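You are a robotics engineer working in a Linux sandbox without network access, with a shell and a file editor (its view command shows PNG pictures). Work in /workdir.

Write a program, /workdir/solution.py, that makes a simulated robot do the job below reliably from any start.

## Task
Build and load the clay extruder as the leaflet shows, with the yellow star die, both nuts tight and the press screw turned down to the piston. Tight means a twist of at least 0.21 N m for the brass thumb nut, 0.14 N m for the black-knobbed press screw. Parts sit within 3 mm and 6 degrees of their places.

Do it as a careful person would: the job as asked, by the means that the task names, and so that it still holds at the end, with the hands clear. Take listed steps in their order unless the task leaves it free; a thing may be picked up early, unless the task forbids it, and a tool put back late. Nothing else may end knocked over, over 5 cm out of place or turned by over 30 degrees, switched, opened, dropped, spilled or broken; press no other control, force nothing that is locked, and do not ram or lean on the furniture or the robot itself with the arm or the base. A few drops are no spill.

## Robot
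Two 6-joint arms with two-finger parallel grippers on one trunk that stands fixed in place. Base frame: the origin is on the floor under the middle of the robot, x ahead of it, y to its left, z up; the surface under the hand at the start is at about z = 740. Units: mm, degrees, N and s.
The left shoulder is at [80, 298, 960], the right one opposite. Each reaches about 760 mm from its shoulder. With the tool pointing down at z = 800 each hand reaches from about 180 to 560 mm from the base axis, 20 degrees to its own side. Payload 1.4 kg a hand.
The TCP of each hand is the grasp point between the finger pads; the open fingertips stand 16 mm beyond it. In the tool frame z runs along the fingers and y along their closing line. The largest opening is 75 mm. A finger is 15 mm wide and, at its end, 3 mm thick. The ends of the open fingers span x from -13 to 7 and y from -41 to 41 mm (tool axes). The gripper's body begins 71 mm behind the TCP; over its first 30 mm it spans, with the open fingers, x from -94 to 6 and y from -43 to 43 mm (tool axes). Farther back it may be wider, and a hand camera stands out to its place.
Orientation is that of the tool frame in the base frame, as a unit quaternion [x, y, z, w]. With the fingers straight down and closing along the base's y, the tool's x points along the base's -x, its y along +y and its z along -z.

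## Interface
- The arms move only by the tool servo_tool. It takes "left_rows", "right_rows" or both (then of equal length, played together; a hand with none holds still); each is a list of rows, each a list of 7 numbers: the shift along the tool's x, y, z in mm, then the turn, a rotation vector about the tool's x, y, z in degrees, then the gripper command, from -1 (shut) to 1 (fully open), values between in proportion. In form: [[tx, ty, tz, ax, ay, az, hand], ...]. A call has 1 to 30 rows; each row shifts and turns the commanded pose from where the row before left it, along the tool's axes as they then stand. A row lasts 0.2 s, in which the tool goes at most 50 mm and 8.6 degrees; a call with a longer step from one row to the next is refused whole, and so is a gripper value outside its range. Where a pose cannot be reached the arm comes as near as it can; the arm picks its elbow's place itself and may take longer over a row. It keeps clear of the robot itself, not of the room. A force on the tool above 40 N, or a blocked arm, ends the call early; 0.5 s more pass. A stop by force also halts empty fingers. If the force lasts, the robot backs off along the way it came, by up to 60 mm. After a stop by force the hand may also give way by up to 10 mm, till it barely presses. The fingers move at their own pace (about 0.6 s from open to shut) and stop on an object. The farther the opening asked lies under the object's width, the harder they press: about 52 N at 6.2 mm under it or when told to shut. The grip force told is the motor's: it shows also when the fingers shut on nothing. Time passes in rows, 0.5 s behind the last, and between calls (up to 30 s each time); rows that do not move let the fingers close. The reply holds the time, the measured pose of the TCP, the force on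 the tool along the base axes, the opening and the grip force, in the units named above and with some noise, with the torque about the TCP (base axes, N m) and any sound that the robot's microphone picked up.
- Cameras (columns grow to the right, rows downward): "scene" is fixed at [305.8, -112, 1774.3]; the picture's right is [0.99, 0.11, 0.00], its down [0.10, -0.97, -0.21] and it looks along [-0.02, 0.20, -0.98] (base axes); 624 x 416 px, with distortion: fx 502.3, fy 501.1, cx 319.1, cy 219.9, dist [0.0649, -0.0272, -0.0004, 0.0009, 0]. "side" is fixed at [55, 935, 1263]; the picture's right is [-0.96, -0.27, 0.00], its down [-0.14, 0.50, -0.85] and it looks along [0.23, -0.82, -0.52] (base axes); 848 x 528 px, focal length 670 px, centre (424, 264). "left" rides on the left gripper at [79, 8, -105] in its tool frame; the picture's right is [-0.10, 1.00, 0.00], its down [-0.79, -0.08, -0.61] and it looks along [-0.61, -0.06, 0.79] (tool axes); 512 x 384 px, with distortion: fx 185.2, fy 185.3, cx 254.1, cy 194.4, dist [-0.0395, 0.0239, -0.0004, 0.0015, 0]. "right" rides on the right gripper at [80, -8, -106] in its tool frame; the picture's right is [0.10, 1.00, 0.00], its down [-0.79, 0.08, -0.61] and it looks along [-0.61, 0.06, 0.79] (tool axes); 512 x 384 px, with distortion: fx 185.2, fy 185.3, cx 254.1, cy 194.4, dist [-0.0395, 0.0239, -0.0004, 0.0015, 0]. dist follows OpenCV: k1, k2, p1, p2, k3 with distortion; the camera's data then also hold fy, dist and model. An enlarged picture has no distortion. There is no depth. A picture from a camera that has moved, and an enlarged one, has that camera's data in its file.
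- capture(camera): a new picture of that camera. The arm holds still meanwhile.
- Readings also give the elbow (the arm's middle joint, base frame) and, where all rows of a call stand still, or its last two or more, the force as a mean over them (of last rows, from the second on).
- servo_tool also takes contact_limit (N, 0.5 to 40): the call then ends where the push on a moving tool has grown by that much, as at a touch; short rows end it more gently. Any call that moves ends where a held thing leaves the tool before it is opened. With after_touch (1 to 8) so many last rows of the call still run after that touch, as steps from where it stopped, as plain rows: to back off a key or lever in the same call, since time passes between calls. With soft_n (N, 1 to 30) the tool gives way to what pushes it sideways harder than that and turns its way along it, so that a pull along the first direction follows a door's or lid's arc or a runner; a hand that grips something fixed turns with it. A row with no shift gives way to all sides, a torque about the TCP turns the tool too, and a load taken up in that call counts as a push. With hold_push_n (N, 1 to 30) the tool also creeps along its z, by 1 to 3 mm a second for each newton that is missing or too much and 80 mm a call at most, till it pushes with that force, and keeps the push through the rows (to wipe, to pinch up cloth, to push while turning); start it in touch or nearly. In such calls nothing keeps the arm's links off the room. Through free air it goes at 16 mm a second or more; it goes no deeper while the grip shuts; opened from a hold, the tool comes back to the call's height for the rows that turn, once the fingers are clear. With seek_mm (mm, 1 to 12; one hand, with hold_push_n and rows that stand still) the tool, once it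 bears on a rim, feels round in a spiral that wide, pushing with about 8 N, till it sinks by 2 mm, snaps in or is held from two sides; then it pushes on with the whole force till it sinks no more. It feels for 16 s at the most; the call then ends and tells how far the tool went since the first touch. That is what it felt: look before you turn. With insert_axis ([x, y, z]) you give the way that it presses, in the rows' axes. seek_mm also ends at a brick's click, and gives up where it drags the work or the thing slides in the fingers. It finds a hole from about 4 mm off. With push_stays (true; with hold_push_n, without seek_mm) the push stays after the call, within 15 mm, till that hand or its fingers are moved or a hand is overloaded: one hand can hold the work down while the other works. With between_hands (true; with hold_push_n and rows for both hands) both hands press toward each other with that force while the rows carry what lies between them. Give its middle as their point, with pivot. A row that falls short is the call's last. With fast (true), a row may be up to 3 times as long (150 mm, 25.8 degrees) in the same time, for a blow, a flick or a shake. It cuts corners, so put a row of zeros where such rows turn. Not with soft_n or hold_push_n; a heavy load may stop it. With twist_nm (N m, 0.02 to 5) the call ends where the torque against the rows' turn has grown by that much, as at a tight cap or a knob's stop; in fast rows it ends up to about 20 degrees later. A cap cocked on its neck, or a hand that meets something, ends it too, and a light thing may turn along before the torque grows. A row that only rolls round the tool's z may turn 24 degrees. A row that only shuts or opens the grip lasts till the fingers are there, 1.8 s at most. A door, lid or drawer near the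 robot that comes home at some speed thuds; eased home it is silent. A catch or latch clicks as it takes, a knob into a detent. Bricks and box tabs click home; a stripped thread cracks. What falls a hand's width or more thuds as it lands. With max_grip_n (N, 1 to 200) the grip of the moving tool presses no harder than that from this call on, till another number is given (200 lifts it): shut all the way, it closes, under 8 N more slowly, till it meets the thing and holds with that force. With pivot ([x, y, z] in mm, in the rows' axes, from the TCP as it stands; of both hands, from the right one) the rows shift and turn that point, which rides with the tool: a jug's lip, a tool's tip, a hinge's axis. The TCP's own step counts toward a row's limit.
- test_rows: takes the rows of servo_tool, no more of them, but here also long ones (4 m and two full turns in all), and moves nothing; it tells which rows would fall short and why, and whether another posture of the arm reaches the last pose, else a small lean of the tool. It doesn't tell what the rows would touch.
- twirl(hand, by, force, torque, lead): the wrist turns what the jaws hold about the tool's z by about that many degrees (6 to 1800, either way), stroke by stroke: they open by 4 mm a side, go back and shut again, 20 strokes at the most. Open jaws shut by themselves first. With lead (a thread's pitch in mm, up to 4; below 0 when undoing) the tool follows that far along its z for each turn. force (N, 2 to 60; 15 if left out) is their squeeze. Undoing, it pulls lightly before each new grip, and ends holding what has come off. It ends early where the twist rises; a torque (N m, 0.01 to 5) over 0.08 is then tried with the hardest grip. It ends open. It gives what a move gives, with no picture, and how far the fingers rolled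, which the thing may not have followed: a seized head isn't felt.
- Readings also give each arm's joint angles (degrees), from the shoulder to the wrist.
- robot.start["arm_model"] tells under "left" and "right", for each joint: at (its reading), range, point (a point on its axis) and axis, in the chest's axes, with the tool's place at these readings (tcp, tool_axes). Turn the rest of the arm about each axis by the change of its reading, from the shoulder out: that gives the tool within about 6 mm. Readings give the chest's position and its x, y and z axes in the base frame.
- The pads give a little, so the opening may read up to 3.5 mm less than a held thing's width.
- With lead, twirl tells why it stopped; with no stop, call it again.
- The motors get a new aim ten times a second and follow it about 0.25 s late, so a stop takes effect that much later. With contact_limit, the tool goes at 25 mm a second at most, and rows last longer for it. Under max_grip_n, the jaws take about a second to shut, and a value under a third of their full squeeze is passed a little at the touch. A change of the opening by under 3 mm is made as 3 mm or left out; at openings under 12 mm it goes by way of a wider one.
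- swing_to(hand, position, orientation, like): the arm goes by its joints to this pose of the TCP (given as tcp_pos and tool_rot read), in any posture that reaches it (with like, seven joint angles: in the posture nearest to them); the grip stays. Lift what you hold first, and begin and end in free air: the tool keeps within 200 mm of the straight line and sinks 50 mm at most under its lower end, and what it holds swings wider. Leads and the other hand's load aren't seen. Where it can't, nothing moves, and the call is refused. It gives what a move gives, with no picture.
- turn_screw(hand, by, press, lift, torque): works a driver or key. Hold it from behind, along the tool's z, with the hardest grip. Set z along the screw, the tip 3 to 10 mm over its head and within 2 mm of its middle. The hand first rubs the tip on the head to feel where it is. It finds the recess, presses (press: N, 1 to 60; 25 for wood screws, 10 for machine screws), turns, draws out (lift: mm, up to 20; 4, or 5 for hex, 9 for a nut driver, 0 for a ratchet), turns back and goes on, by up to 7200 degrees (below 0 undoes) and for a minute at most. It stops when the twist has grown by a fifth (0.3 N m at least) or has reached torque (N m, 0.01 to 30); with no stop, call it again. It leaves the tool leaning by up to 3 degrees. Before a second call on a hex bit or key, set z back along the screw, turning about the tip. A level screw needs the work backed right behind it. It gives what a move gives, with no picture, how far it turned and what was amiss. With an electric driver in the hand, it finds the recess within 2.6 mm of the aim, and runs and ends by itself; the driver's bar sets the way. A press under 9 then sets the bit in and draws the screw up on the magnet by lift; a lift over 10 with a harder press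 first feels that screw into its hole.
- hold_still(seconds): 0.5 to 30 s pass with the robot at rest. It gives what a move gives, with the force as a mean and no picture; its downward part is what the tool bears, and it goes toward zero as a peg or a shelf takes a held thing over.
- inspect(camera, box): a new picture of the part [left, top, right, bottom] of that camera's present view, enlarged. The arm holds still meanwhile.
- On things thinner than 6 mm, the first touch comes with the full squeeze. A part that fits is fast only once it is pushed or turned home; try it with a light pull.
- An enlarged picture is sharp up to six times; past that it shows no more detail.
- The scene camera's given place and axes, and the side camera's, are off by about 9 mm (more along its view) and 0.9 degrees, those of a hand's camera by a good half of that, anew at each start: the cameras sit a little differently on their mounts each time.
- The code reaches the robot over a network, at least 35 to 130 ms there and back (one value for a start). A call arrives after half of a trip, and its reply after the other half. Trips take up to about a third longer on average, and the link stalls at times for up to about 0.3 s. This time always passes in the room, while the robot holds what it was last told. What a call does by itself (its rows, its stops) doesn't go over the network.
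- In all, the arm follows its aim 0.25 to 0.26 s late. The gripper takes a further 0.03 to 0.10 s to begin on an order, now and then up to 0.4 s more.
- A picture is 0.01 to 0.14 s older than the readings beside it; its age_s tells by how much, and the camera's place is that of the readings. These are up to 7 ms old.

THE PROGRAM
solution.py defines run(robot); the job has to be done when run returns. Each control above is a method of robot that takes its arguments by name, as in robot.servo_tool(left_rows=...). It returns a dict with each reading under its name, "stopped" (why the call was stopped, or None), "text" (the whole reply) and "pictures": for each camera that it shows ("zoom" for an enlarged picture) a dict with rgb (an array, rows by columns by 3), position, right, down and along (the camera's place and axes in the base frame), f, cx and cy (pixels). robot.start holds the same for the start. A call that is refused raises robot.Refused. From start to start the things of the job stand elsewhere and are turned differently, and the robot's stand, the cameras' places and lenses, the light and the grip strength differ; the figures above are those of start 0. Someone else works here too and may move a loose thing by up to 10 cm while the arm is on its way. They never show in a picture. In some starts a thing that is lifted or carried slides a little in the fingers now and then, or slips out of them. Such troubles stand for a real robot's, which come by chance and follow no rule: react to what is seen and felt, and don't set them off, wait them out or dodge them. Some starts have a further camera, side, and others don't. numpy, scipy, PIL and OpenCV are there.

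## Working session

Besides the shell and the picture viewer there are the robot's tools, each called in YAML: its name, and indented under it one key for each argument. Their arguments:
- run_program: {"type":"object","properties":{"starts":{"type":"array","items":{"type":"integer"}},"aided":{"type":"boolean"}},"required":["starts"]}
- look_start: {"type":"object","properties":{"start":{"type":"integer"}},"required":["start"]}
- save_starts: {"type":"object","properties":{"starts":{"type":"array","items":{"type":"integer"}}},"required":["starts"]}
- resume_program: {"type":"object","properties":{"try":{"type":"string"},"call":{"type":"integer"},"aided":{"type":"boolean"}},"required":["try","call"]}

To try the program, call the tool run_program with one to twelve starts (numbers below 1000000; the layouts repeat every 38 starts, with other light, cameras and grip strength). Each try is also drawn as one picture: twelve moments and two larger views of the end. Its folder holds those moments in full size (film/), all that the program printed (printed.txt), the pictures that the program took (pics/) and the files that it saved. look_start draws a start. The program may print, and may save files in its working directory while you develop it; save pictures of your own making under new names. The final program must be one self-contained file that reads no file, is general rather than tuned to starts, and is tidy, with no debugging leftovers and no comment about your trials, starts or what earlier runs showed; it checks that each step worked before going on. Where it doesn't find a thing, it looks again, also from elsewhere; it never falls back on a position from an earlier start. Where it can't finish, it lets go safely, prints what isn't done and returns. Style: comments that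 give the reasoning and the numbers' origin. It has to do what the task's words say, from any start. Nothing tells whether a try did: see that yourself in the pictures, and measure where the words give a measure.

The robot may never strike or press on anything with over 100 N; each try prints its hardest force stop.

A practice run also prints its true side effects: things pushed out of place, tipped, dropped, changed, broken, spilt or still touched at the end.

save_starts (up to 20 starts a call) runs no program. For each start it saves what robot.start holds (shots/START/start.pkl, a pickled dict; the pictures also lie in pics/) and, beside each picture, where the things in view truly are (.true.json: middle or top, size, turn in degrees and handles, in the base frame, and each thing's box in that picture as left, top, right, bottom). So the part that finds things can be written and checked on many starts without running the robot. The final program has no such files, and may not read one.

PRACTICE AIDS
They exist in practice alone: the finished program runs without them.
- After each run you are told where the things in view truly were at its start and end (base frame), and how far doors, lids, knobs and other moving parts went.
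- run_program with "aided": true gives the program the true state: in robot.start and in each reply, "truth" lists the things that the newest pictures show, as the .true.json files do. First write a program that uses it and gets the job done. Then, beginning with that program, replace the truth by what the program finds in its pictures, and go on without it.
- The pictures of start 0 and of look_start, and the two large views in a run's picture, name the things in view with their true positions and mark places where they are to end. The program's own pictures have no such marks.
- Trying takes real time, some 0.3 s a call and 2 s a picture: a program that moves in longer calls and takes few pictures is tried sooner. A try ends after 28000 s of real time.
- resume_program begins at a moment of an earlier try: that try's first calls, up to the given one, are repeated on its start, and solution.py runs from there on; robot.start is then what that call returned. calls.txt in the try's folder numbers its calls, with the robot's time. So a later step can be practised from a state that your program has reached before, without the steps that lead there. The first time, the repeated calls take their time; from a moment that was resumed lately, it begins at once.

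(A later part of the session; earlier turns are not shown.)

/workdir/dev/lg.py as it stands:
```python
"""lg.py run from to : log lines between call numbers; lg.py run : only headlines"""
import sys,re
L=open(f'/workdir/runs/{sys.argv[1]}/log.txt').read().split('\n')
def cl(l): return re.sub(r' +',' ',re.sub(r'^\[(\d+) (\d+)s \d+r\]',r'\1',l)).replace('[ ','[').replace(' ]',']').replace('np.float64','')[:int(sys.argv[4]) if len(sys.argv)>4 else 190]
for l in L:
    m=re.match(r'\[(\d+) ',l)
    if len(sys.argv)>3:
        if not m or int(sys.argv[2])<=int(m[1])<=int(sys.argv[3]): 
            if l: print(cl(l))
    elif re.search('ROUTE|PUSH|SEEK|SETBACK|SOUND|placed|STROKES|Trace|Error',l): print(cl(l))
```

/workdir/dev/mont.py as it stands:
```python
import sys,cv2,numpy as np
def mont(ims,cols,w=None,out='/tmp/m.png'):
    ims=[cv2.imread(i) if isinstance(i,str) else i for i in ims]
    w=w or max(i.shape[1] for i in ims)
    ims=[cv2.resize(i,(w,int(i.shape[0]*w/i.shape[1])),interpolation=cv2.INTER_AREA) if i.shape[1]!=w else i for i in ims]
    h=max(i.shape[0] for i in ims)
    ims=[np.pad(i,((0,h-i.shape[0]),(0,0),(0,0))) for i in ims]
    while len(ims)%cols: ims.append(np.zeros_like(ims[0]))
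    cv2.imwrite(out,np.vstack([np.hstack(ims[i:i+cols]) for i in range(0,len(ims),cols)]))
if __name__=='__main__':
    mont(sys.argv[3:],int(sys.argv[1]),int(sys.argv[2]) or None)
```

run_program:
  starts: [82,43,52,76,77,79,80,83,85,87,90,92]

```text
start 82: the program ran to its end; ended at 1859 s after 1038 calls; force stops 0; side effects: none; picture: runs/046_start82/film.png
truly, at the start (base frame, mm): white catch tile middle [393.0, 155.0, 758.0], turned -90.0 degrees; silver die holder middle [398.0, 290.0, 758.0], turned -90.0 degrees; yellow star die middle [364.0, -161.0, 758.0], turned 172.0 degrees; aluminium barrel middle [509.0, 237.0, 782.0], turned 134.0 degrees; terracotta clay slug middle [470.0, 486.0, 760.0], turned -173.0 degrees; black piston middle [418.0, 407.0, 764.0], turned -117.0 degrees; steel spacer tube middle [588.0, 230.0, 789.0], turned -90.0 degrees; steel spacer tube middle [588.0, 300.0, 789.0], turned -90.0 degrees; red yoke middle [493.0, -121.0, 759.0], turned -89.0 degrees; brass thumb nut middle [397.0, -255.0, 759.0], turned -17.0 degrees; brass thumb nut middle [551.0, -189.0, 759.0], turned 10.0 degrees; black-knobbed press screw middle [570.0, -80.0, 767.0], turned -25.0 degrees; blue coil die middle [388.0, 75.0, 758.0], turned -90.0 degrees; extruder parts board middle [488.0, 70.0, 761.0], turned -90.0 degrees; red extruder stand middle [533.0, 70.0, 827.0], turned -90.0 degrees; green strip die middle [388.0, -85.0, 758.0], turned -90.0 degrees
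truly, at the end (base frame, mm): white catch tile middle [532.0, 70.0, 767.0], turned -90.0 degrees; silver die holder middle [532.0, 69.0, 800.0], turned -90.0 degrees; yellow star die middle [533.0, 69.0, 808.0], turned -128.0 degrees; aluminium barrel middle [533.0, 69.0, 836.0], turned 149.0 degrees; terracotta clay slug middle [533.0, 70.0, 835.0], turned 130.0 degrees; black piston middle [533.0, 69.0, 867.0], turned -162.0 degrees; steel spacer tube middle [532.0, 126.0, 843.0], turned -105.0 degrees; steel spacer tube middle [532.0, 12.0, 843.0], turned -120.0 degrees; red yoke middle [532.0, 70.0, 888.0], turned 90.0 degrees; brass thumb nut middle [532.0, 12.0, 898.0], turned -1.0 degrees; brass thumb nut middle [532.0, 126.0, 898.0], turned -26.0 degrees; black-knobbed press screw middle [532.0, 70.0, 915.0], turned -95.0 degrees
Setback with the white tile: the white tile is not where it was.

start 43: the program ran to its end; ended at 1802 s after 1008 calls; force stops 0; side effects: none; picture: runs/046_start43/film.png
truly, at the start (base frame, mm): white catch tile middle [378.0, 155.0, 758.0], turned 1.0 degrees; silver die holder middle [377.0, 359.0, 758.0], turned 140.0 degrees; yellow star die middle [411.0, -5.0, 758.0], turned 28.0 degrees; aluminium barrel middle [449.0, 237.0, 782.0], turned 89.0 degrees; terracotta clay slug middle [495.0, 389.0, 772.0], turned 52.0 degrees; black piston middle [490.0, 489.0, 752.0], turned -173.0 degrees; steel spacer tube middle [588.0, 230.0, 789.0], turned -90.0 degrees; steel spacer tube middle [588.0, 300.0, 789.0], turned -90.0 degrees; red yoke middle [505.0, -114.0, 759.0], turned 93.0 degrees; brass thumb nut middle [566.0, -242.0, 759.0], turned 137.0 degrees; brass thumb nut middle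 [621.0, -193.0, 759.0], turned -83.0 degrees; black-knobbed press screw middle [607.0, -64.0, 767.0], turned -85.0 degrees; blue coil die middle [388.0, 75.0, 758.0], turned -90.0 degrees; extruder parts board middle [488.0, 70.0, 761.0], turned -90.0 degrees; red extruder stand middle [533.0, 70.0, 827.0], turned -90.0 degrees; green strip die middle [388.0, -85.0, 758.0], turned -90.0 degrees
truly, at the end (base frame, mm): white catch tile middle [529.0, 69.0, 767.0], turned -3.0 degrees; silver die holder middle [528.0, 69.0, 800.0], turned 88.0 degrees; yellow star die middle [527.0, 69.0, 808.0], turned 71.0 degrees; aluminium barrel middle [527.0, 68.0, 836.0], turned 102.0 degrees; terracotta clay slug middle [527.0, 69.0, 835.0], turned 1.0 degrees; black piston middle [528.0, 68.0, 867.0], turned 125.0 degrees; steel spacer tube middle [531.0, 125.0, 843.0], turned -107.0 degrees; steel spacer tube middle [526.0, 12.0, 843.0], turned -122.0 degrees; red yoke middle [529.0, 69.0, 888.0], turned -92.0 degrees; brass thumb nut middle [526.0, 12.0, 898.0], turned 128.0 degrees; brass thumb nut middle [531.0, 126.0, 898.0], turned -65.0 degrees; black-knobbed press screw middle [529.0, 69.0, 915.0], turned -151.0 degrees

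start 52: the program ran to its end; ended at 1783 s after 1024 calls; force stops 0; side effects: none; picture: runs/046_start52/film.png
truly, at the start (base frame, mm): white catch tile middle [407.0, 223.0, 758.0], turned -37.0 degrees; silver die holder middle [396.0, 386.0, 758.0], turned 105.0 degrees; yellow star die middle [424.0, 34.0, 758.0], turned -144.0 degrees; aluminium barrel middle [493.0, 285.0, 782.0], turned -90.0 degrees; terracotta clay slug middle [486.0, 546.0, 759.0], turned -175.0 degrees; black piston middle [664.0, 388.0, 752.0], turned -65.0 degrees; steel spacer tube middle [588.0, 280.0, 789.0], turned -90.0 degrees; steel spacer tube middle [588.0, 350.0, 789.0], turned -90.0 degrees; red yoke middle [473.0, -95.0, 759.0], turned -90.0 degrees; brass thumb nut middle [556.0, -156.0, 759.0], turned 55.0 degrees; brass thumb nut middle [421.0, -175.0, 759.0], turned 5.0 degrees; black-knobbed press screw middle [689.0, -95.0, 755.0], turned -100.0 degrees; blue coil die middle [388.0, 125.0, 758.0], turned -90.0 degrees; extruder parts board middle [488.0, 120.0, 761.0], turned -90.0 degrees; red extruder stand middle [533.0, 120.0, 827.0], turned -90.0 degrees; green strip die middle [388.0, -35.0, 758.0], turned -90.0 degrees
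truly, at the end (base frame, mm): white catch tile middle [530.0, 119.0, 767.0], turned -1.0 degrees; silver die holder middle [530.0, 119.0, 800.0], turned 89.0 degrees; yellow star die middle [529.0, 119.0, 808.0], turned -114.0 degrees; aluminium barrel middle [529.0, 119.0, 836.0], turned -91.0 degrees; terracotta clay slug middle [530.0, 118.0, 835.0], turned -137.0 degrees; black piston middle [529.0, 119.0, 867.0], turned -95.0 degrees; steel spacer tube middle [531.0, 176.0, 843.0], turned -106.0 degrees; steel spacer tube middle [529.0, 61.0, 843.0], turned -121.0 degrees; red yoke middle [530.0, 119.0, 888.0], turned -91.0 degrees; brass thumb nut middle [531.0, 176.0, 898.0], turned 21.0 degrees; brass thumb nut middle [530.0, 62.0, 898.0], turned -1.0 degrees; black-knobbed press screw middle [530.0, 119.0, 915.0], turned -61.0 degrees
Setback with the yellow star die: this die is not the yellow one.
Setback with the yellow star die: this die is not the yellow one.
Setback with the thumb nut: the left hand is caught.

start 76: the program ran to its end; ended at 1717 s after 970 calls; force stops 0; side effects: none; picture: runs/046_start76/film.png
truly, at the start (base frame, mm): white catch tile middle [243.0, 205.0, 758.0], turned -90.0 degrees; silver die holder middle [262.0, 478.0, 758.0], turned 166.0 degrees; yellow star die middle [477.0, 147.0, 758.0], turned -162.0 degrees; aluminium barrel middle [343.0, 285.0, 782.0], turned -90.0 degrees; terracotta clay slug middle [258.0, 340.0, 772.0], turned -169.0 degrees; black piston middle [421.0, 391.0, 764.0], turned -174.0 degrees; steel spacer tube middle [438.0, 280.0, 789.0], turned -90.0 degrees; steel spacer tube middle [438.0, 350.0, 789.0], turned -90.0 degrees; red yoke middle [354.0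, -65.0, 759.0], turned 97.0 degrees; brass thumb nut middle [291.0, -203.0, 759.0], turned 71.0 degrees; brass thumb nut middle [465.0, -135.0, 759.0], turned -75.0 degrees; black-knobbed press screw middle [529.0, -16.0, 755.0], turned -2.0 degrees; green strip die middle [238.0, -35.0, 758.0], turned -90.0 degrees; blue coil die middle [238.0, 125.0, 758.0], turned -90.0 degrees; extruder parts board middle [338.0, 120.0, 761.0], turned -90.0 degrees; red extruder stand middle [383.0, 120.0, 827.0], turned -90.0 degrees
truly, at the end (base frame, mm): white catch tile middle [380.0, 123.0, 767.0], turned 0.0 degrees; silver die holder middle [381.0, 122.0, 800.0], turned 90.0 degrees; yellow star die middle [380.0, 122.0, 808.0], turned -176.0 degrees; aluminium barrel middle [380.0, 122.0, 836.0], turned -165.0 degrees; terracotta clay slug middle [380.0, 122.0, 835.0], turned -155.0 degrees; black piston middle [380.0, 122.0, 867.0], turned 95.0 degrees; steel spacer tube middle [380.0, 180.0, 843.0], turned -105.0 degrees; steel spacer tube middle [380.0, 66.0, 843.0], turned -139.0 degrees; red yoke middle [380.0, 124.0, 888.0], turned 90.0 degrees; brass thumb nut middle [380.0, 66.0, 898.0], turned 91.0 degrees; brass thumb nut middle [380.0, 180.0, 898.0], turned -42.0 degrees; black-knobbed press screw middle [380.0, 124.0, 915.0], turned 3.0 degrees
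Setback with the thumb nut: the thumb nut does not catch its thread.

start 77: the program ran to its end; ended at 1692 s after 1016 calls; force stops 0; side effects: none; picture: runs/046_start77/film.png
truly, at the start (base frame, mm): white catch tile middle [320.0, 128.0, 758.0], turned -124.0 degrees; silver die holder middle [379.0, 319.0, 758.0], turned 34.0 degrees; yellow star die middle [351.0, -54.0, 758.0], turned -113.0 degrees; aluminium barrel middle [479.0, 199.0, 782.0], turned 176.0 degrees; terracotta clay slug middle [430.0, 431.0, 760.0], turned 108.0 degrees; black piston middle [520.0, 329.0, 764.0], turned -56.0 degrees; steel spacer tube middle [538.0, 180.0, 789.0], turned -90.0 degrees; steel spacer tube middle [538.0, 250.0, 789.0], turned -90.0 degrees; red yoke middle [423.0, -195.0, 759.0], turned -90.0 degrees; brass thumb nut middle [364.0, -371.0, 750.0], turned 150.0 degrees; brass thumb nut middle [321.0, -306.0, 759.0], turned -148.0 degrees; black-knobbed press screw middle [612.0, -67.0, 755.0], turned 13.0 degrees; green strip die middle [338.0, -135.0, 758.0], turned -90.0 degrees; blue coil die middle [338.0, 25.0, 758.0], turned -90.0 degrees; extruder parts board middle [438.0, 20.0, 761.0], turned -90.0 degrees; red extruder stand middle [483.0, 20.0, 827.0], turned -90.0 degrees
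truly, at the end (base frame, mm): white catch tile middle [483.0, 20.0, 767.0], turned -91.0 degrees; silver die holder middle [482.0, 20.0, 800.0], turned -90.0 degrees; yellow star die middle [482.0, 20.0, 808.0], turned -69.0 degrees; aluminium barrel middle [482.0, 20.0, 836.0], turned 131.0 degrees; terracotta clay slug middle [483.0, 20.0, 835.0], turned 64.0 degrees; black piston middle [482.0, 20.0, 867.0], turned -87.0 degrees; steel spacer tube middle [482.0, 77.0, 843.0], turned -102.0 degrees; steel spacer tube middle [482.0, -38.0, 843.0], turned -135.0 degrees; red yoke middle [483.0, 19.0, 888.0], turned -91.0 degrees; brass thumb nut middle [482.0, -37.0, 898.0], turned -136.0 degrees; brass thumb nut middle [483.0, 77.0, 898.0], turned -158.0 degrees; black-knobbed press screw middle [483.0, 19.0, 915.0], turned 35.0 degrees
Setback with the clay slug: the clay slug is not where it was.
Setback with the press screw: the left arm was stopped: stopped in row 4 (left hand): the held thing left the tool; the commanded pose is now the measured one.

start 79: the program ran to its end; ended at 1664 s after 972 calls; force stops 0; side effects: none; picture: runs/046_start79/film.png
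truly, at the start (base frame, mm): white catch tile middle [299.0, -2.0, 758.0], turned -83.0 degrees; silver die holder middle [315.0, 461.0, 757.0], turned -107.0 degrees; yellow star die middle [536.0, 51.0, 758.0], turned -40.0 degrees; aluminium barrel middle [291.0, 218.0, 782.0], turned 130.0 degrees; terracotta clay slug middle [441.0, 339.0, 772.0], turned -52.0 degrees; black piston middle [564.0, 324.0, 752.0], turned 10.0 degrees; steel spacer tube middle [488.0, 230.0, 789.0], turned -90.0 degrees; steel spacer tube middle [488.0, 300.0, 789.0], turned -90.0 degrees; red yoke middle [348.0, -128.0, 759.0], turned -89.0 degrees; brass thumb nut middle [473.0, -239.0, 759.0], turned 45.0 degrees; brass thumb nut middle [319.0, -295.0, 759.0], turned -9.0 degrees; black-knobbed press screw middle [471.0, -68.0, 767.0], turned 165.0 degrees; blue coil die middle [288.0, 75.0, 758.0], turned -90.0 degrees; green strip die middle [288.0, -85.0, 758.0], turned -90.0 degrees; extruder parts board middle [388.0, 70.0, 761.0], turned -90.0 degrees; red extruder stand middle [433.0, 70.0, 827.0], turned -90.0 degrees
truly, at the end (base frame, mm): white catch tile middle [433.0, 70.0, 767.0], turned -1.0 degrees; silver die holder middle [433.0, 70.0, 800.0], turned 89.0 degrees; yellow star die middle [433.0, 71.0, 808.0], turned 13.0 degrees; aluminium barrel middle [433.0, 72.0, 836.0], turned 83.0 degrees; terracotta clay slug middle [433.0, 73.0, 835.0], turned -73.0 degrees; black piston middle [433.0, 71.0, 867.0], turned -21.0 degrees; steel spacer tube middle [434.0, 127.0, 843.0], turned -102.0 degrees; steel spacer tube middle [432.0, 13.0, 843.0], turned -121.0 degrees; red yoke middle [433.0, 71.0, 888.0], turned -91.0 degrees; brass thumb nut middle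 [434.0, 127.0, 898.0], turned 85.0 degrees; brass thumb nut middle [432.0, 13.0, 898.0], turned 31.0 degrees; black-knobbed press screw middle [433.0, 71.0, 915.0], turned 72.0 degrees
Setback with the press screw: the right arm was stopped: stopped in row 5 (right hand): the held thing left the tool; the commanded pose is now the measured one.

start 80: the program ran to its end; ended at 1638 s after 964 calls; force stops 0; side effects: none; picture: runs/046_start80/film.png
truly, at the start (base frame, mm): white catch tile middle [293.0, 155.0, 758.0], turned -90.0 degrees; silver die holder middle [288.0, 316.0, 758.0], turned 83.0 degrees; yellow star die middle [530.0, 160.0, 758.0], turned 162.0 degrees; aluminium barrel middle [393.0, 235.0, 782.0], turned -90.0 degrees; terracotta clay slug middle [560.0, 361.0, 760.0], turned -7.0 degrees; black piston middle [367.0, 417.0, 764.0], turned -70.0 degrees; steel spacer tube middle [488.0, 230.0, 789.0], turned -90.0 degrees; steel spacer tube middle [488.0, 300.0, 789.0], turned -90.0 degrees; red yoke middle [422.0, -90.0, 759.0], turned -158.0 degrees; brass thumb nut middle [436.0, -200.0, 759.0], turned 79.0 degrees; brass thumb nut middle [273.0, -224.0, 759.0], turned 31.0 degrees; black-knobbed press screw middle [537.0, -5.0, 761.0], turned -16.0 degrees; green strip die middle [288.0, -85.0, 758.0], turned -90.0 degrees; blue coil die middle [288.0, 75.0, 758.0], turned -90.0 degrees; red extruder stand middle [433.0, 70.0, 827.0], turned -90.0 degrees; extruder parts board middle [388.0, 70.0, 761.0], turned -90.0 degrees
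truly, at the end (base frame, mm): white catch tile middle [433.0, 71.0, 767.0], turned -1.0 degrees; silver die holder middle [433.0, 71.0, 800.0], turned -91.0 degrees; yellow star die middle [432.0, 72.0, 808.0], turned 173.0 degrees; aluminium barrel middle [433.0, 71.0, 836.0], turned -151.0 degrees; terracotta clay slug middle [433.0, 72.0, 835.0], turned -39.0 degrees; black piston middle [433.0, 71.0, 867.0], turned -115.0 degrees; steel spacer tube middle [434.0, 128.0, 843.0], turned -101.0 degrees; steel spacer tube middle [433.0, 14.0, 843.0], turned -138.0 degrees; red yoke middle [433.0, 70.0, 888.0], turned -91.0 degrees; brass thumb nut middle [434.0, 128.0, 898.0], turned 107.0 degrees; brass thumb nut middle [432.0, 14.0, 898.0], turned -5.0 degrees; black-knobbed press screw middle [433.0, 70.0, 915.0], turned -132.0 degrees

start 83: the program ran to its end; ended at 1777 s after 1028 calls; force stops 0; side effects: none; picture: runs/046_start83/film.png
truly, at the start (base frame, mm): white catch tile middle [393.0, 155.0, 758.0], turned -90.0 degrees; silver die holder middle [398.0, 327.0, 758.0], turned -111.0 degrees; yellow star die middle [388.0, -5.0, 758.0], turned -90.0 degrees; aluminium barrel middle [520.0, 246.0, 782.0], turned 107.0 degrees; terracotta clay slug middle [387.0, 492.0, 759.0], turned 4.0 degrees; black piston middle [615.0, 406.0, 764.0], turned -115.0 degrees; steel spacer tube middle [588.0, 230.0, 789.0], turned -90.0 degrees; steel spacer tube middle [588.0, 300.0, 789.0], turned -90.0 degrees; red yoke middle [453.0, -150.0, 759.0], turned 87.0 degrees; brass thumb nut middle [388.0, -170.0, 759.0], turned -90.0 degrees; brass thumb nut middle [545.0, -250.0, 759.0], turned -36.0 degrees; black-knobbed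 press screw middle [631.0, -141.0, 767.0], turned 92.0 degrees; blue coil die middle [388.0, 75.0, 758.0], turned -90.0 degrees; extruder parts board middle [488.0, 70.0, 761.0], turned -90.0 degrees; red extruder stand middle [533.0, 70.0, 827.0], turned -90.0 degrees; green strip die middle [388.0, -85.0, 758.0], turned -90.0 degrees
truly, at the end (base frame, mm): white catch tile middle [530.0, 70.0, 767.0], turned -91.0 degrees; silver die holder middle [530.0, 71.0, 800.0], turned 89.0 degrees; yellow star die middle [529.0, 70.0, 808.0], turned -45.0 degrees; aluminium barrel middle [529.0, 70.0, 836.0], turned 120.0 degrees; terracotta clay slug middle [529.0, 69.0, 835.0], turned -60.0 degrees; black piston middle [529.0, 70.0, 867.0], turned -161.0 degrees; steel spacer tube middle [530.0, 127.0, 843.0], turned -84.0 degrees; steel spacer tube middle [529.0, 13.0, 843.0], turned -121.0 degrees; red yoke middle [530.0, 69.0, 888.0], turned 89.0 degrees; brass thumb nut middle [531.0, 127.0, 898.0], turned -43.0 degrees; brass thumb nut middle [530.0, 13.0, 898.0], turned -31.0 degrees; black-knobbed press screw middle [530.0, 69.0, 915.0], turned -29.0 degrees

start 85: the program ran to its end; ended at 1763 s after 1085 calls; force stops 0; side effects: none; picture: runs/046_start85/film.png
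truly, at the start (base frame, mm): white catch tile middle [324.0, 198.0, 758.0], turned 37.0 degrees; silver die holder middle [278.0, 321.0, 758.0], turned -126.0 degrees; yellow star die middle [537.0, 15.0, 758.0], turned 105.0 degrees; aluminium barrel middle [393.0, 285.0, 782.0], turned -90.0 degrees; terracotta clay slug middle [456.0, 441.0, 772.0], turned -165.0 degrees; black piston middle [381.0, 488.0, 764.0], turned 83.0 degrees; steel spacer tube middle [488.0, 280.0, 789.0], turned -90.0 degrees; steel spacer tube middle [488.0, 350.0, 789.0], turned -90.0 degrees; red yoke middle [363.0, -108.0, 759.0], turned 87.0 degrees; brass thumb nut middle [461.0, -185.0, 759.0], turned 4.0 degrees; brass thumb nut middle [260.0, -168.0, 759.0], turned -172.0 degrees; black-knobbed press screw middle [529.0, -80.0, 767.0], turned 106.0 degrees; green strip die middle [288.0, -35.0, 758.0], turned -90.0 degrees; blue coil die middle [288.0, 125.0, 758.0], turned -90.0 degrees; extruder parts board middle [388.0, 120.0, 761.0], turned -90.0 degrees; red extruder stand middle [433.0, 120.0, 827.0], turned -90.0 degrees
truly, at the end (base frame, mm): white catch tile middle [433.0, 121.0, 767.0], turned 90.0 degrees; silver die holder middle [432.0, 122.0, 800.0], turned 90.0 degrees; yellow star die middle [433.0, 121.0, 808.0], turned 103.0 degrees; aluminium barrel middle [433.0, 120.0, 836.0], turned -166.0 degrees; terracotta clay slug middle [435.0, 120.0, 835.0], turned 124.0 degrees; black piston middle [433.0, 120.0, 867.0], turned 23.0 degrees; steel spacer tube middle [433.0, 178.0, 843.0], turned -100.0 degrees; steel spacer tube middle [432.0, 64.0, 843.0], turned -120.0 degrees; red yoke middle [432.0, 121.0, 888.0], turned 90.0 degrees; brass thumb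 nut middle [433.0, 178.0, 898.0], turned 31.0 degrees; brass thumb nut middle [432.0, 64.0, 898.0], turned -133.0 degrees; black-knobbed press screw middle [432.0, 121.0, 915.0], turned -129.0 degrees
Setback with the clay slug: the left arm was stopped: stopped in row 4 (left hand): the held thing left the tool; the commanded pose is now the measured one.

start 87: the program ran to its end; ended at 1630 s after 954 calls; force stops 0; side effects: none; picture: runs/046_start87/film.png
truly, at the start (base frame, mm): white catch tile middle [376.0, 158.0, 758.0], turned 167.0 degrees; silver die holder middle [417.0, 456.0, 757.0], turned 9.0 degrees; yellow star die middle [531.0, -73.0, 758.0], turned 25.0 degrees; aluminium barrel middle [443.0, 235.0, 782.0], turned -90.0 degrees; terracotta clay slug middle [400.0, 323.0, 772.0], turned -169.0 degrees; black piston middle [555.0, 373.0, 764.0], turned 84.0 degrees; steel spacer tube middle [538.0, 230.0, 789.0], turned -90.0 degrees; steel spacer tube middle [538.0, 300.0, 789.0], turned -90.0 degrees; red yoke middle [423.0, -145.0, 759.0], turned -90.0 degrees; brass thumb nut middle [345.0, -289.0, 759.0], turned -121.0 degrees; brass thumb nut middle [516.0, -207.0, 759.0], turned 144.0 degrees; black-knobbed press screw middle [572.0, 129.0, 767.0], turned -122.0 degrees; green strip die middle [338.0, -85.0, 758.0], turned -90.0 degrees; blue coil die middle [338.0, 75.0, 758.0], turned -90.0 degrees; extruder parts board middle [438.0, 70.0, 761.0], turned -90.0 degrees; red extruder stand middle [483.0, 70.0, 827.0], turned -90.0 degrees
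truly, at the end (base frame, mm): white catch tile middle [482.0, 70.0, 767.0], turned 179.0 degrees; silver die holder middle [481.0, 71.0, 800.0], turned -91.0 degrees; yellow star die middle [480.0, 71.0, 808.0], turned -51.0 degrees; aluminium barrel middle [481.0, 71.0, 836.0], turned -135.0 degrees; terracotta clay slug middle [480.0, 72.0, 835.0], turned 154.0 degrees; black piston middle [480.0, 71.0, 867.0], turned 52.0 degrees; steel spacer tube middle [482.0, 127.0, 843.0], turned -98.0 degrees; steel spacer tube middle [481.0, 13.0, 843.0], turned -136.0 degrees; red yoke middle [482.0, 70.0, 888.0], turned -91.0 degrees; brass thumb nut middle [481.0, 13.0, 898.0], turned -142.0 degrees; brass thumb nut middle [482.0, 127.0, 898.0], turned 168.0 degrees; black-knobbed press screw middle [482.0, 70.0, 915.0], turned 55.0 degrees

start 90: the program ran to its end; ended at 1979 s after 1217 calls; force stops 0; side effects: none; picture: runs/046_start90/film.png
truly, at the start (base frame, mm): white catch tile middle [407.0, 223.0, 758.0], turned -37.0 degrees; silver die holder middle [396.0, 386.0, 758.0], turned 105.0 degrees; yellow star die middle [424.0, 34.0, 758.0], turned -144.0 degrees; aluminium barrel middle [493.0, 285.0, 782.0], turned -90.0 degrees; terracotta clay slug middle [486.0, 546.0, 759.0], turned -175.0 degrees; black piston middle [664.0, 388.0, 752.0], turned -65.0 degrees; steel spacer tube middle [588.0, 280.0, 789.0], turned -90.0 degrees; steel spacer tube middle [588.0, 350.0, 789.0], turned -90.0 degrees; red yoke middle [473.0, -95.0, 759.0], turned -90.0 degrees; brass thumb nut middle [556.0, -156.0, 759.0], turned 55.0 degrees; brass thumb nut middle [421.0, -175.0, 759.0], turned 5.0 degrees; black-knobbed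 press screw middle [689.0, -94.0, 755.0], turned -100.0 degrees; green strip die middle [388.0, -35.0, 758.0], turned -90.0 degrees; blue coil die middle [388.0, 125.0, 758.0], turned -90.0 degrees; extruder parts board middle [488.0, 120.0, 761.0], turned -90.0 degrees; red extruder stand middle [533.0, 120.0, 827.0], turned -90.0 degrees
truly, at the end (base frame, mm): 
Setback with the die holder: the left arm was stopped: stopped in row 6 (left hand): the held thing left the tool; the commanded pose is now the measured one.
Setback with the press screw: the fingers missed the press screw.
Setback with the press screw: something is in the right hand's way.
Setback with the press screw: something is in the right hand's way.
Setback with the press screw: the press screw is not where it was.
Setback with the press screw: the press screw does not come into a good grip.
Setback with the press screw: no hand gets at the press screw.
Setback with the press screw: no hand gets at the press screw.
Setback with the press screw: no hand gets at the press screw.
Setback with the press screw: no hand gets at the press screw.
Setback with the press screw: no hand gets at the press screw.
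Not done: press screw

start 92: the program ran to its end; ended at 1694 s after 980 calls; force stops 0; side effects: none; picture: runs/046_start92/film.png
truly, at the start (base frame, mm): white catch tile middle [393.0, 255.0, 758.0], turned -90.0 degrees; silver die holder middle [367.0, 379.0, 758.0], turned 64.0 degrees; yellow star die middle [359.0, 90.0, 758.0], turned 10.0 degrees; aluminium barrel middle [493.0, 335.0, 782.0], turned -90.0 degrees; terracotta clay slug middle [515.0, 480.0, 772.0], turned -160.0 degrees; black piston middle [459.0, 561.0, 759.0], turned 30.0 degrees; steel spacer tube middle [588.0, 330.0, 789.0], turned -90.0 degrees; steel spacer tube middle [588.0, 400.0, 789.0], turned -90.0 degrees; red yoke middle [454.0, -46.0, 759.0], turned -180.0 degrees; brass thumb nut middle [384.0, -224.0, 754.0], turned 3.0 degrees; brass thumb nut middle [491.0, -144.0, 759.0], turned -81.0 degrees; black-knobbed press screw middle [458.0, 37.0, 767.0], turned -107.0 degrees; green strip die middle [388.0, 15.0, 758.0], turned -90.0 degrees; blue coil die middle [388.0, 175.0, 758.0], turned -90.0 degrees; extruder parts board middle [488.0, 170.0, 761.0], turned -90.0 degrees; red extruder stand middle [533.0, 170.0, 827.0], turned -90.0 degrees
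truly, at the end (base frame, mm): white catch tile middle [531.0, 170.0, 767.0], turned -90.0 degrees; silver die holder middle [532.0, 170.0, 800.0], turned -90.0 degrees; yellow star die middle [531.0, 171.0, 808.0], turned 49.0 degrees; aluminium barrel middle [531.0, 171.0, 836.0], turned -151.0 degrees; terracotta clay slug middle [532.0, 171.0, 835.0], turned 153.0 degrees; black piston middle [531.0, 171.0, 867.0], turned -39.0 degrees; steel spacer tube middle [532.0, 226.0, 843.0], turned -106.0 degrees; steel spacer tube middle [532.0, 113.0, 843.0], turned -126.0 degrees; red yoke middle [531.0, 170.0, 888.0], turned 89.0 degrees; brass thumb nut middle [531.0, 113.0, 898.0], turned -162.0 degrees; brass thumb nut middle [532.0, 227.0, 898.0], turned -53.0 degrees; black-knobbed press screw middle [531.0, 170.0, 915.0], turned -136.0 degrees
```

```bash
cd /workdir; python3 dev/lg.py 046_start90 | grep -v change | cut -c1-230 | tail -60; cat /tmp/pl.py; python3 /tmp/pl.py 046
```

```text
83 ROUTE white tile left 4.94 50 [-3.83 0. 21.42 0. -22.5 0.] [-3.83 0. 31.42] True
125 placed white tile 53.0 0.69 151.2 [-0.09 -0.04 0.27 0.11 0.02 0.01]
131 ROUTE die holder left 7.21 58 [-1. 0. 18.95 0. -30. 0.] [-0.88 0.53 60.8] True
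161 SETBACK the left arm was stopped: stopped in row 6 (left hand): the held thing left the tool; the commanded pose is now the measured one
184 SEEK die holder 574 3 [(0.73, 244, array([0., 1., 49.]), 2), (0.73, 244, array([0., 1., 48.]), 2), (0.73, 244, array([0., 1., 49.]), 2), (0.73, 244, array([0., 1., 49.]), 1)] 
188 placed die holder 14.0 0.76 484.4 [0.36 -0.37 0.08 0.44 -0.04 0.03]
190 ROUTE yellow star die left 4.66 46 [-3.83 0. 23.12 0. -22.5 0.] [-3.84 -0.2 72.91] True
226 placed yellow star die 52.7 0.72 153.4 [-0.73 0.85 0.27 -0.15 -0.21 0.14]
231 ROUTE barrel left 1.99 55 [-5. 0. 51.75 0. -30. 0.] [-5.35 0.44 105.83] True
262 placed barrel 67.3 0.79 364.0 [-0.63 1. -0.33 -0.14 0.22 0.08]
267 ROUTE clay slug left 8.79 38 [-8.66 0. 37.49 0. -60. 0.] [-9.29 1.99 129.97] True
304 placed clay slug 50.9 0 0 [0.27 -0.69 0.56 0.01 0.01 -15.13]
308 ROUTE piston left 5.53 38.6 [-6.09 0. 29.79 0. -37.5 0.] [-7.11 1.65 132.47] True
337 placed piston 51.6 0.64 140.4 [-1.11 0.17 0.17 0.03 -0.14 -14.75]
340 ROUTE spacer left 1.99 15.6 [-3.83 0. 64.92 0. -22.5 0.] [-4.45 57.52 118.87] True
376 placed spacer 28.0 0.71 170.0 [0.47 -0.07 0.11 -0.2 0.67 -15.05]
381 ROUTE spacer left 2.61 15.6 [-5. 0. 64.75 0. -30. 0.] [-5. -55.4 118.8] True
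414 placed spacer 28.0 0.62 174.0 [0.36 -0.55 0.1 0.03 0.26 -29.89]
419 ROUTE yoke left 13.97 36 [-25. 0. 18.75 0. -30. 0.] [-0.68 24.58 146.9] True
454 placed yoke 48.4 0.76 391.2 [-0.13 0.4 0.17 -0.73 -0.34 -179.88]
457 ROUTE thumb nut right 6.81 29 [-7.93 0. 19.57 0. -52.5 0.] [-4.25 49.58 165.19] True
492 placed thumb nut 41.6 0.76 211.6 [-0.68 -0.78 0.64 0.13 -0.22 35.74]
493 STROKES left 5.87 [-3.83 0. 21.92 0. -22.5 0.] 45
635 ROUTE thumb nut left 1.95 29 [-5. 0. 21.75 0. -30. 0.] [-4.32 -56.26 167.79] True
673 placed thumb nut 39.8 0.74 183.6 [0.56 -0.53 0.44 1. 0.39 -40.45]
674 STROKES left 4.76 [-6.09 0. 21.29 0. -37.5 0.] 30
815 ROUTE press screw right 7.28 14.3 [0. 29.2 64.85 -90. -0. 0.] [-95.76 -269.25 50.24] False
830 SETBACK the fingers missed the press screw
845 ROUTE press screw right 5.72 11.0 [-9.66 0. 30.9 -0. -105. -0.] [-162.54 89.8 21.69] False
863 SETBACK something is in the right hand's way
868 SETBACK something is in the right hand's way
889 ROUTE press screw left 2.97 44.0 [9.24 0. 69.31 0. 67.5 0.] [-157.61 276.78 32.05] False
899 SETBACK the press screw is not where it was
915 PUSH press screw [161.82 -134.24 18.02] [-0. -90. 0.] -4.22
948 PUSH press screw [171.25 -152.99 18.04] [-0. -90. 0.] -3.35
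979 PUSH press screw [178.41 -167.34 18.04] [-51.96 30. 0.] -4.66
1005 PUSH press screw [165.97 -141.05 18.05] [-0. -90. 0.] -4.81
1038 PUSH press screw [176.35 -159.88 18.04] [-0. -90. 0.] -3.98
1115 ROUTE press screw right 4.53 11.0 [9.24 0. 44.31 0. 67.5 0.] [-142.62 -60.97 25.05] False
1121 ROUTE press screw right 8.89 11.0 [7.93 0. 27.4 0. 127.5 0.] [-131.87 -228.97 44.6] False
1123 SETBACK the press screw does not come into a good grip
1135 PUSH press screw [182.61 -179.32 19.12] [-0. -90. 0.] -2.94
1171 SETBACK no hand gets at the press screw
1184 SETBACK no hand gets at the press screw
1195 SETBACK no hand gets at the press screw
1206 SETBACK no hand gets at the press screw
1217 SETBACK no hand gets at the press screw
import glob,re,sys,numpy as np,collections
D=collections.defaultdict(list)
for f in sorted(sum([glob.glob(f'/workdir/runs/{n}_*/log.txt') for n in sys.argv[1:]],[])):
    L=open(f).read().split('\n')
    for i,l in enumerate(L):
        m=re.search(r'placed (\D+) ([\d.]+) ([\d.]+) ([\d.]+) \[(.*)\]',l)
        if m and float(m[4])>20:
            v=np.array(m[5].split(),float); bad='SETBACK' in L[i+1]
            D[m[1]].append((np.hypot(*v[:2]),abs(v[2]),np.hypot(*v[3:5]),float(m[3]),bad,f.split('/')[-2]))
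for k,r in D.items():
    g=np.array([x[:4] for x in r if not x[4]])
    print(k,len(g),'xy',np.sort(g[:,0])[-3:].round(1),'z',np.sort(g[:,1])[-3:].round(1),'lean',np.sort(g[:,2])[-3:].round(1),'score',np.sort(g[:,3])[:2],'rejected',[(np.round(x[:4],1).tolist(),x[5]) for x in r if x[4]])
white tile 12 xy [0.7 0.8 0.9] z [0.4 0.5 0.7] lean [0.4 0.5 0.6] score [0.59 0.64] rejected []
die holder 12 xy [1.3 1.5 2.7] z [0.5 0.5 1. ] lean [0.7 0.8 0.8] score [0.56 0.67] rejected []
yellow star die 12 xy [1.1 1.3 1.5] z [0.5 0.5 0.5] lean [0.5 0.7 0.9] score [0.59 0.62] rejected []
barrel 12 xy [1.4 1.5 1.6] z [0.7 0.8 1. ] lean [0.4 0.5 0.5] score [0.62 0.66] rejected []
clay slug 9 xy [1.3 1.5 1.7] z [0.6 0.6 1. ] lean [1.  1.4 2.5] score [0.46 0.46] rejected []
piston 12 xy [1.1 1.1 1.2] z [0.4 0.5 0.6] lean [0.7 0.7 1. ] score [0.53 0.54] rejected []
spacer 24 xy [1.2 1.2 1.2] z [0.8 0.8 0.8] lean [0.7 0.8 0.9] score [0.52 0.54] rejected []
yoke 12 xy [0.9 1.  1. ] z [0.8 0.8 1. ] lean [1.2 1.3 2.1] score [0.66 0.68] rejected []
thumb nut 24 xy [1.3 1.6 1.7] z [0.8 0.8 1.4] lean [0.9 1.  1.1] score [0.52 0.63] rejected []
press screw 11 xy [1.7 2.4 4.8] z [0.6 1.  1.4] lean [0.9 1.  1.4] score [0.55 0.59] rejected []
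```

View /workdir/runs/046_start90/film.png

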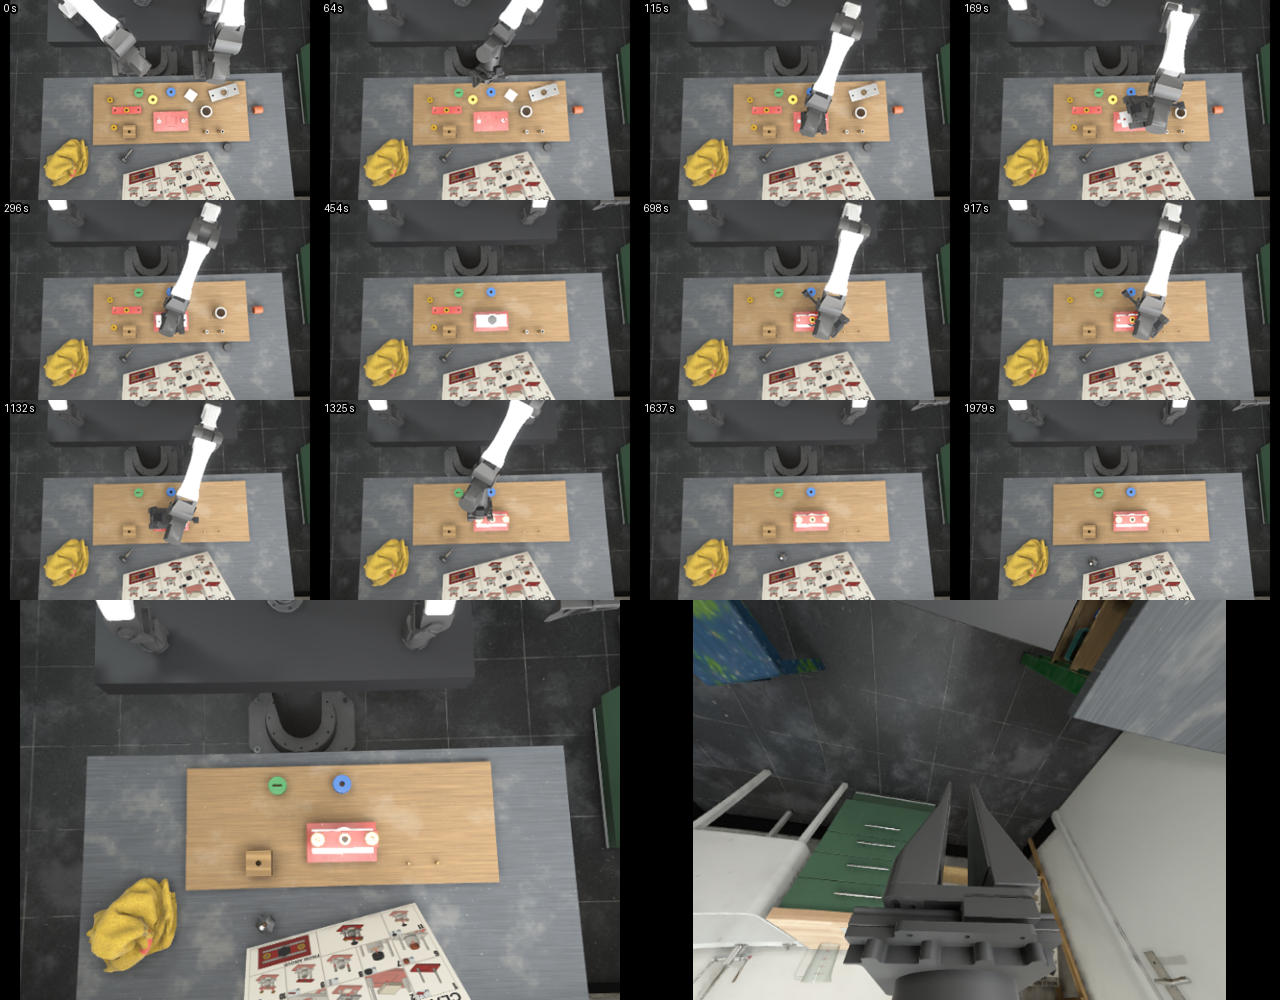

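```bash
cd /workdir && python3 dev/lg.py 046_start90 812 915 200 | grep -v change | cut -c1-220; ls runs/046_start90/fits | awk -F_ '$1>=815 && $1<=900' | grep jpg | tr '\n' ' '
```

```text
813 CHECKPOINT thumb nut
815 ROUTE press screw right 7.28 14.3 [0. 29.2 64.85 -90. -0. 0.] [-95.76 -269.25 50.24] False
817 drift [-0.56 0.31 0.42 -0.04 0.06 0.08]
817 measure press screw 0.59 159.1 [3.82 -2.65 0.34] 74.58
820 settled 2 [-0.33 0.47 0.87 -0.82 0.1 -0.33]
828 settled 6 [1.17 0.88 -0.74 0.49 -0.22 0.34]
829 gripped 14.3 0.0 [-0.56 0.29 1.51 -0.35 -0.53 0.06]
830 SETBACK the fingers missed the press screw
845 scene stand 0.7 1045.7 [-1.51 0.73 -0.03 -0.18 -0.11 -0.49]
845 SURVEY [('press screw', array([130., -164., -7.]), 75)] 4
845 ROUTE press screw right 5.72 11.0 [-9.66 0. 30.9 -0. -105. -0.] [-162.54 89.8 21.69] False
848 drift [-0.63 0.14 0.21 -0.01 0.11 0.03]
848 measure press screw 0.54 150.3 [2.51 -2.2 0.4] 73.7
849 settled 0 [0.95 -0.83 -2.8 -0.09 -0.05 -0.08]
853 settled 1 [0.62 1.06 -0.7 0.56 -0.16 0.33]
854 gripped 11.0 10.2 [-0.69 0.33 1.18 -0.13 -0.66 0.06]
859 drift [-0.55 0.08 0.15 0.02 0.07 0.04]
859 hand 10.4 0.3 0.34 [-1.24 -1.76 3.28 1.12 -3.54 -0.08] choice 1 [0.3, 0.34] foot [-1.48 -1.89 5.22]
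861 drift [-0.81 0.22 -0.19 0.02 0.1 0.09]
861 hand 10.4 0.3 0.4 [-1.3 -1.71 3.19 2.26 -3.92 -0.09] choice 2 [0.3, 0.4, 0.35] foot [-1.57 -1.91 5.34]
863 BLOCKED goal [62.11 60.66 -34.58 -59.93 -0.24 25.42] q [62.2 58.63 -35.34 -58.26 -0.39 25.39] command [62.87 61.31 -34.13 -60.38 -1.12 25.67] lag [0.28 -1.26 -0.74 -0.46 -1.22 -0.25 1.08 1.34 1.06
863 SETBACK something is in the right hand's way
867 drift [-0.66 0.19 0.28 -0.01 0.06 0.12]
867 hand 10.4 0.33 0.34 [0.13 -0.42 0.53 -2.22 -0.06 0.78] choice 0 [0.33, 0.34] foot [0.14 0.31 0.62]
868 BLOCKED goal [25.88 68.93 -41.59 -68.53 12.23 61.25] q [26.54 67.94 -41.99 -70.71 13.09 61.2] command [26.98 69.67 -41.04 -68.52 10.94 61.97] lag [0.19 -1.04 -0.78 -0.31 -1.64 -0.26 0.99 1.56 1.02
868 SETBACK something is in the right hand's way
889 scene stand 0.7 1046.7 [-1.59 0.79 -0.03 -0.18 -0.11 -0.44]
889 SURVEY [('press screw', array([137., -150., 37.]), 72)] 4
889 ROUTE press screw left 2.97 44.0 [9.24 0. 69.31 0. 67.5 0.] [-157.61 276.78 32.05] False
892 drift [1.18 0.13 0.16 0.16 -0.01 0.1]
894 drift [1.12 0.03 0.22 0.16 -0.03 0.06]
896 drift [1.07 0.1 0.19 0.16 -0.04 0.06]
898 drift [1.07 -0. 0.16 0.17 -0.04 0.06]
899 measure press screw 0.14 117.7 [-4.65 -5.12 6.55] 69.51
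899 askew 0.34 143.7 [18.49 -29.91 -45.28] 105.55
899 SETBACK the press screw is not where it was
915 scene stand 0.7 1046.7 [-1.59 0.8 -0.03 -0.18 -0.11 -0.44]
915 SURVEY [('press screw', array([161., -134., 60.]), 179)] 4
915 PUSH press screw [161.82 -134.24 18.02] [-0. -90. 0.] -4.22
0817_227_screw.jpg 0817_228_screw.jpg 0817_229_screw.jpg 0845_230_other.jpg 0845_231_other.jpg 0848_232_screw.jpg 0848_233_screw.jpg 0848_234_screw.jpg 0859_235_screw.jpg 0859_236_screw.jpg 0861_237_screw.jpg 0861_238_screw.jpg 0861_239_screw.jpg 0867_240_screw.jpg 0867_241_screw.jpg 0889_242_other.jpg 0889_243_other.jpg 0899_244_screw.jpg 0899_245_screw.jpg 0899_246_screw.jpg 0899_247_screw.jpg 0899_248_screw.jpg 0899_249_screw.jpg 0899_250_screw.jpg 0899_251_screw.jpg 0899_252_screw.jpg 0899_253_screw.jpg 0899_254_screw.jpg 0899_255_screw.jpg 0899_256_screw.jpg 
```

```bash
cd /workdir && f=runs/046_start90/fits; python3 dev/mont.py 3 420 $f/0817_229* $f/0848_234* $f/0859_235* $f/0861_238* $f/0867_240* $f/0899_244* ; sed -n 826,892p runs/046_start90/calls.txt | cut -c1-200 | awk 'NR%1==0' | grep -v inspect | cut -c1-150 | head -50; cat runs/046_start90/printed.txt | head -20
```

```text
826 1350.9 s servo_tool
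827 1351.6 s servo_tool
828 1352.4 s servo_tool
829 1353.3 s servo_tool
830 1354.3 s servo_tool
831 1355.8 s servo_tool
832 1356.6 s servo_tool
833 1358.0 s servo_tool
834 1364.8 s servo_tool
846 1378.9 s servo_tool
847 1379.9 s servo_tool
849 1381.8 s servo_tool
850 1383.0 s servo_tool
851 1384.1 s servo_tool
852 1385.5 s servo_tool
853 1386.8 s servo_tool
854 1387.8 s servo_tool
855 1390.3 s servo_tool
856 1392.4 s servo_tool
857 1394.8 s servo_tool
858 1402.8 s servo_tool
860 1405.4 s servo_tool
862 1407.3 s servo_tool
863 1408.9 s servo_tool
864 1411.6 s servo_tool
865 1413.6 s servo_tool
866 1421.4 s servo_tool
868 1423.2 s servo_tool
869 1426.0 s servo_tool
870 1428.0 s servo_tool
871 1429.0 s servo_tool
872 1430.0 s servo_tool
873 1430.9 s servo_tool
874 1432.5 s servo_tool
875 1433.8 s servo_tool
876 1435.2 s servo_tool
877 1442.7 s servo_tool
878 1443.4 s servo_tool
890 1456.9 s servo_tool
891 1457.6 s servo_tool
Setback with the die holder: the left arm was stopped: stopped in row 6 (left hand): the held thing left the tool; the commanded pose is now the measured one.
Setback with the press screw: the fingers missed the press screw.
Setback with the press screw: something is in the right hand's way.
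Setback with the press screw: something is in the right hand's way.
Setback with the press screw: the press screw is not where it was.
Setback with the press screw: the press screw does not come into a good grip.
Setback with the press screw: no hand gets at the press screw.
Setback with the press screw: no hand gets at the press screw.
Setback with the press screw: no hand gets at the press screw.
Setback with the press screw: no hand gets at the press screw.
Setback with the press screw: no hand gets at the press screw.
Not done: press screwTraceback (most recent call last):
  File "/workdir/dev/mont.py", line 11, in <module>
    mont(sys.argv[3:],int(sys.argv[1]),int(sys.argv[2]) or None)
    ~~~~^^^^^^^^^^^^^^^^^^^^^^^^^^^^^^^^^^^^^^^^^^^^^^^^^^^^^^^^
  File "/workdir/dev/mont.py", line 5, in mont
    ims=[cv2.resize(i,(w,int(i.shape[0]*w/i.shape[1])),interpolation=cv2.INTER_AREA) if i.shape[1]!=w else i for i in ims]
                                                                                        ^^^^^^^
AttributeError: 'NoneType' object has no attribute 'shape'
```

View /tmp/m.png

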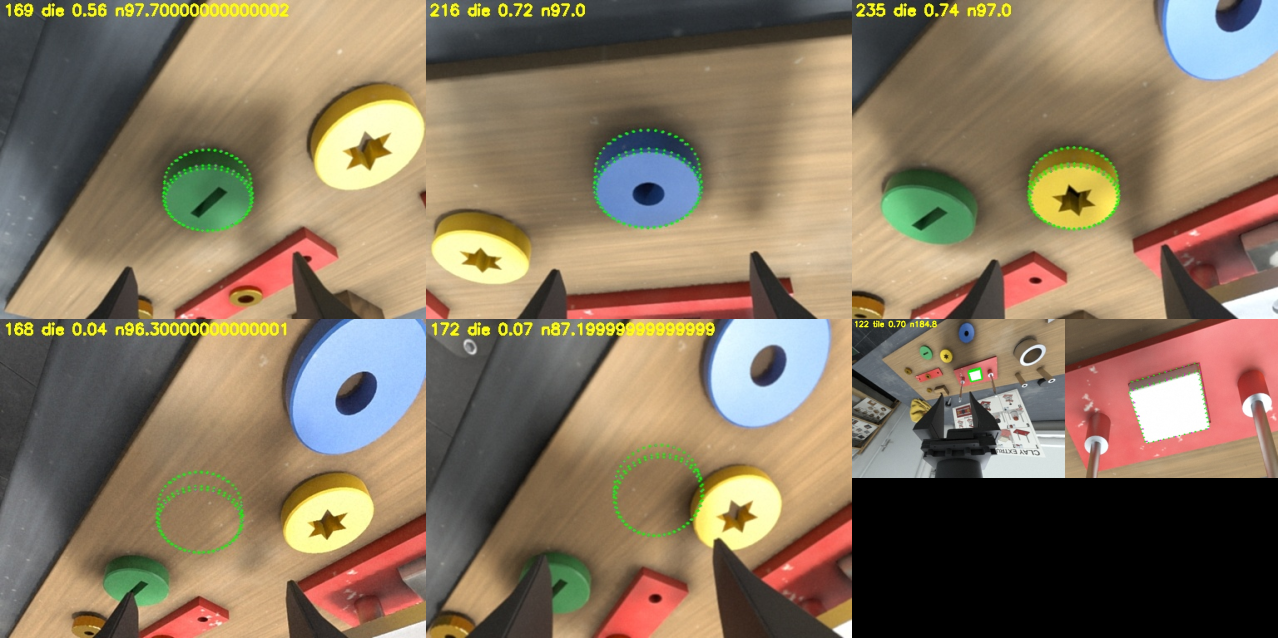

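```bash
cd /workdir && f=runs/046_start90/fits; python3 dev/mont.py 3 420 $f/0817_229*jpg $f/0848_234*jpg $f/0859_235*jpg $f/0861_238*jpg $f/0867_240*jpg $f/0899_244*jpg; grep -a "^\[86[0-9]\|^\[87[0-9]" runs/046_start90/log.txt | cut -c1-330
```

```text
[861 1405s 2447r]     drift [-0.81  0.22 -0.19  0.02  0.1   0.09]
[861 1405s 2448r]   hand 10.4 0.3 0.4 [-1.3  -1.71  3.19  2.26 -3.92 -0.09] choice 2 [0.3, 0.4, 0.35] foot [-1.57 -1.91  5.34]
[863 1409s 2454r]    BLOCKED goal [ 62.11  60.66 -34.58 -59.93  -0.24  25.42] q [ 62.2   58.63 -35.34 -58.26  -0.39  25.39] command [ 62.87  61.31 -34.13 -60.38  -1.12  25.67] lag [ 0.28 -1.26 -0.74 -0.46 -1.22 -0.25  1.08  1.34  1.06  0.62  0.49  0.71]
[863 1409s 2454r] SETBACK something is in the right hand's way
[867 1421s 2475r]     drift [-0.66  0.19  0.28 -0.01  0.06  0.12]
[867 1421s 2475r]   hand 10.4 0.33 0.34 [ 0.13 -0.42  0.53 -2.22 -0.06  0.78] choice 0 [0.33, 0.34] foot [0.14 0.31 0.62]
[868 1423s 2477r]    BLOCKED goal [ 25.88  68.93 -41.59 -68.53  12.23  61.25] q [ 26.54  67.94 -41.99 -70.71  13.09  61.2 ] command [ 26.98  69.67 -41.04 -68.52  10.94  61.97] lag [ 0.19 -1.04 -0.78 -0.31 -1.64 -0.26  0.99  1.56  1.02  1.3   0.16  0.7 ]
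[868 1423s 2477r] SETBACK something is in the right hand's way
```

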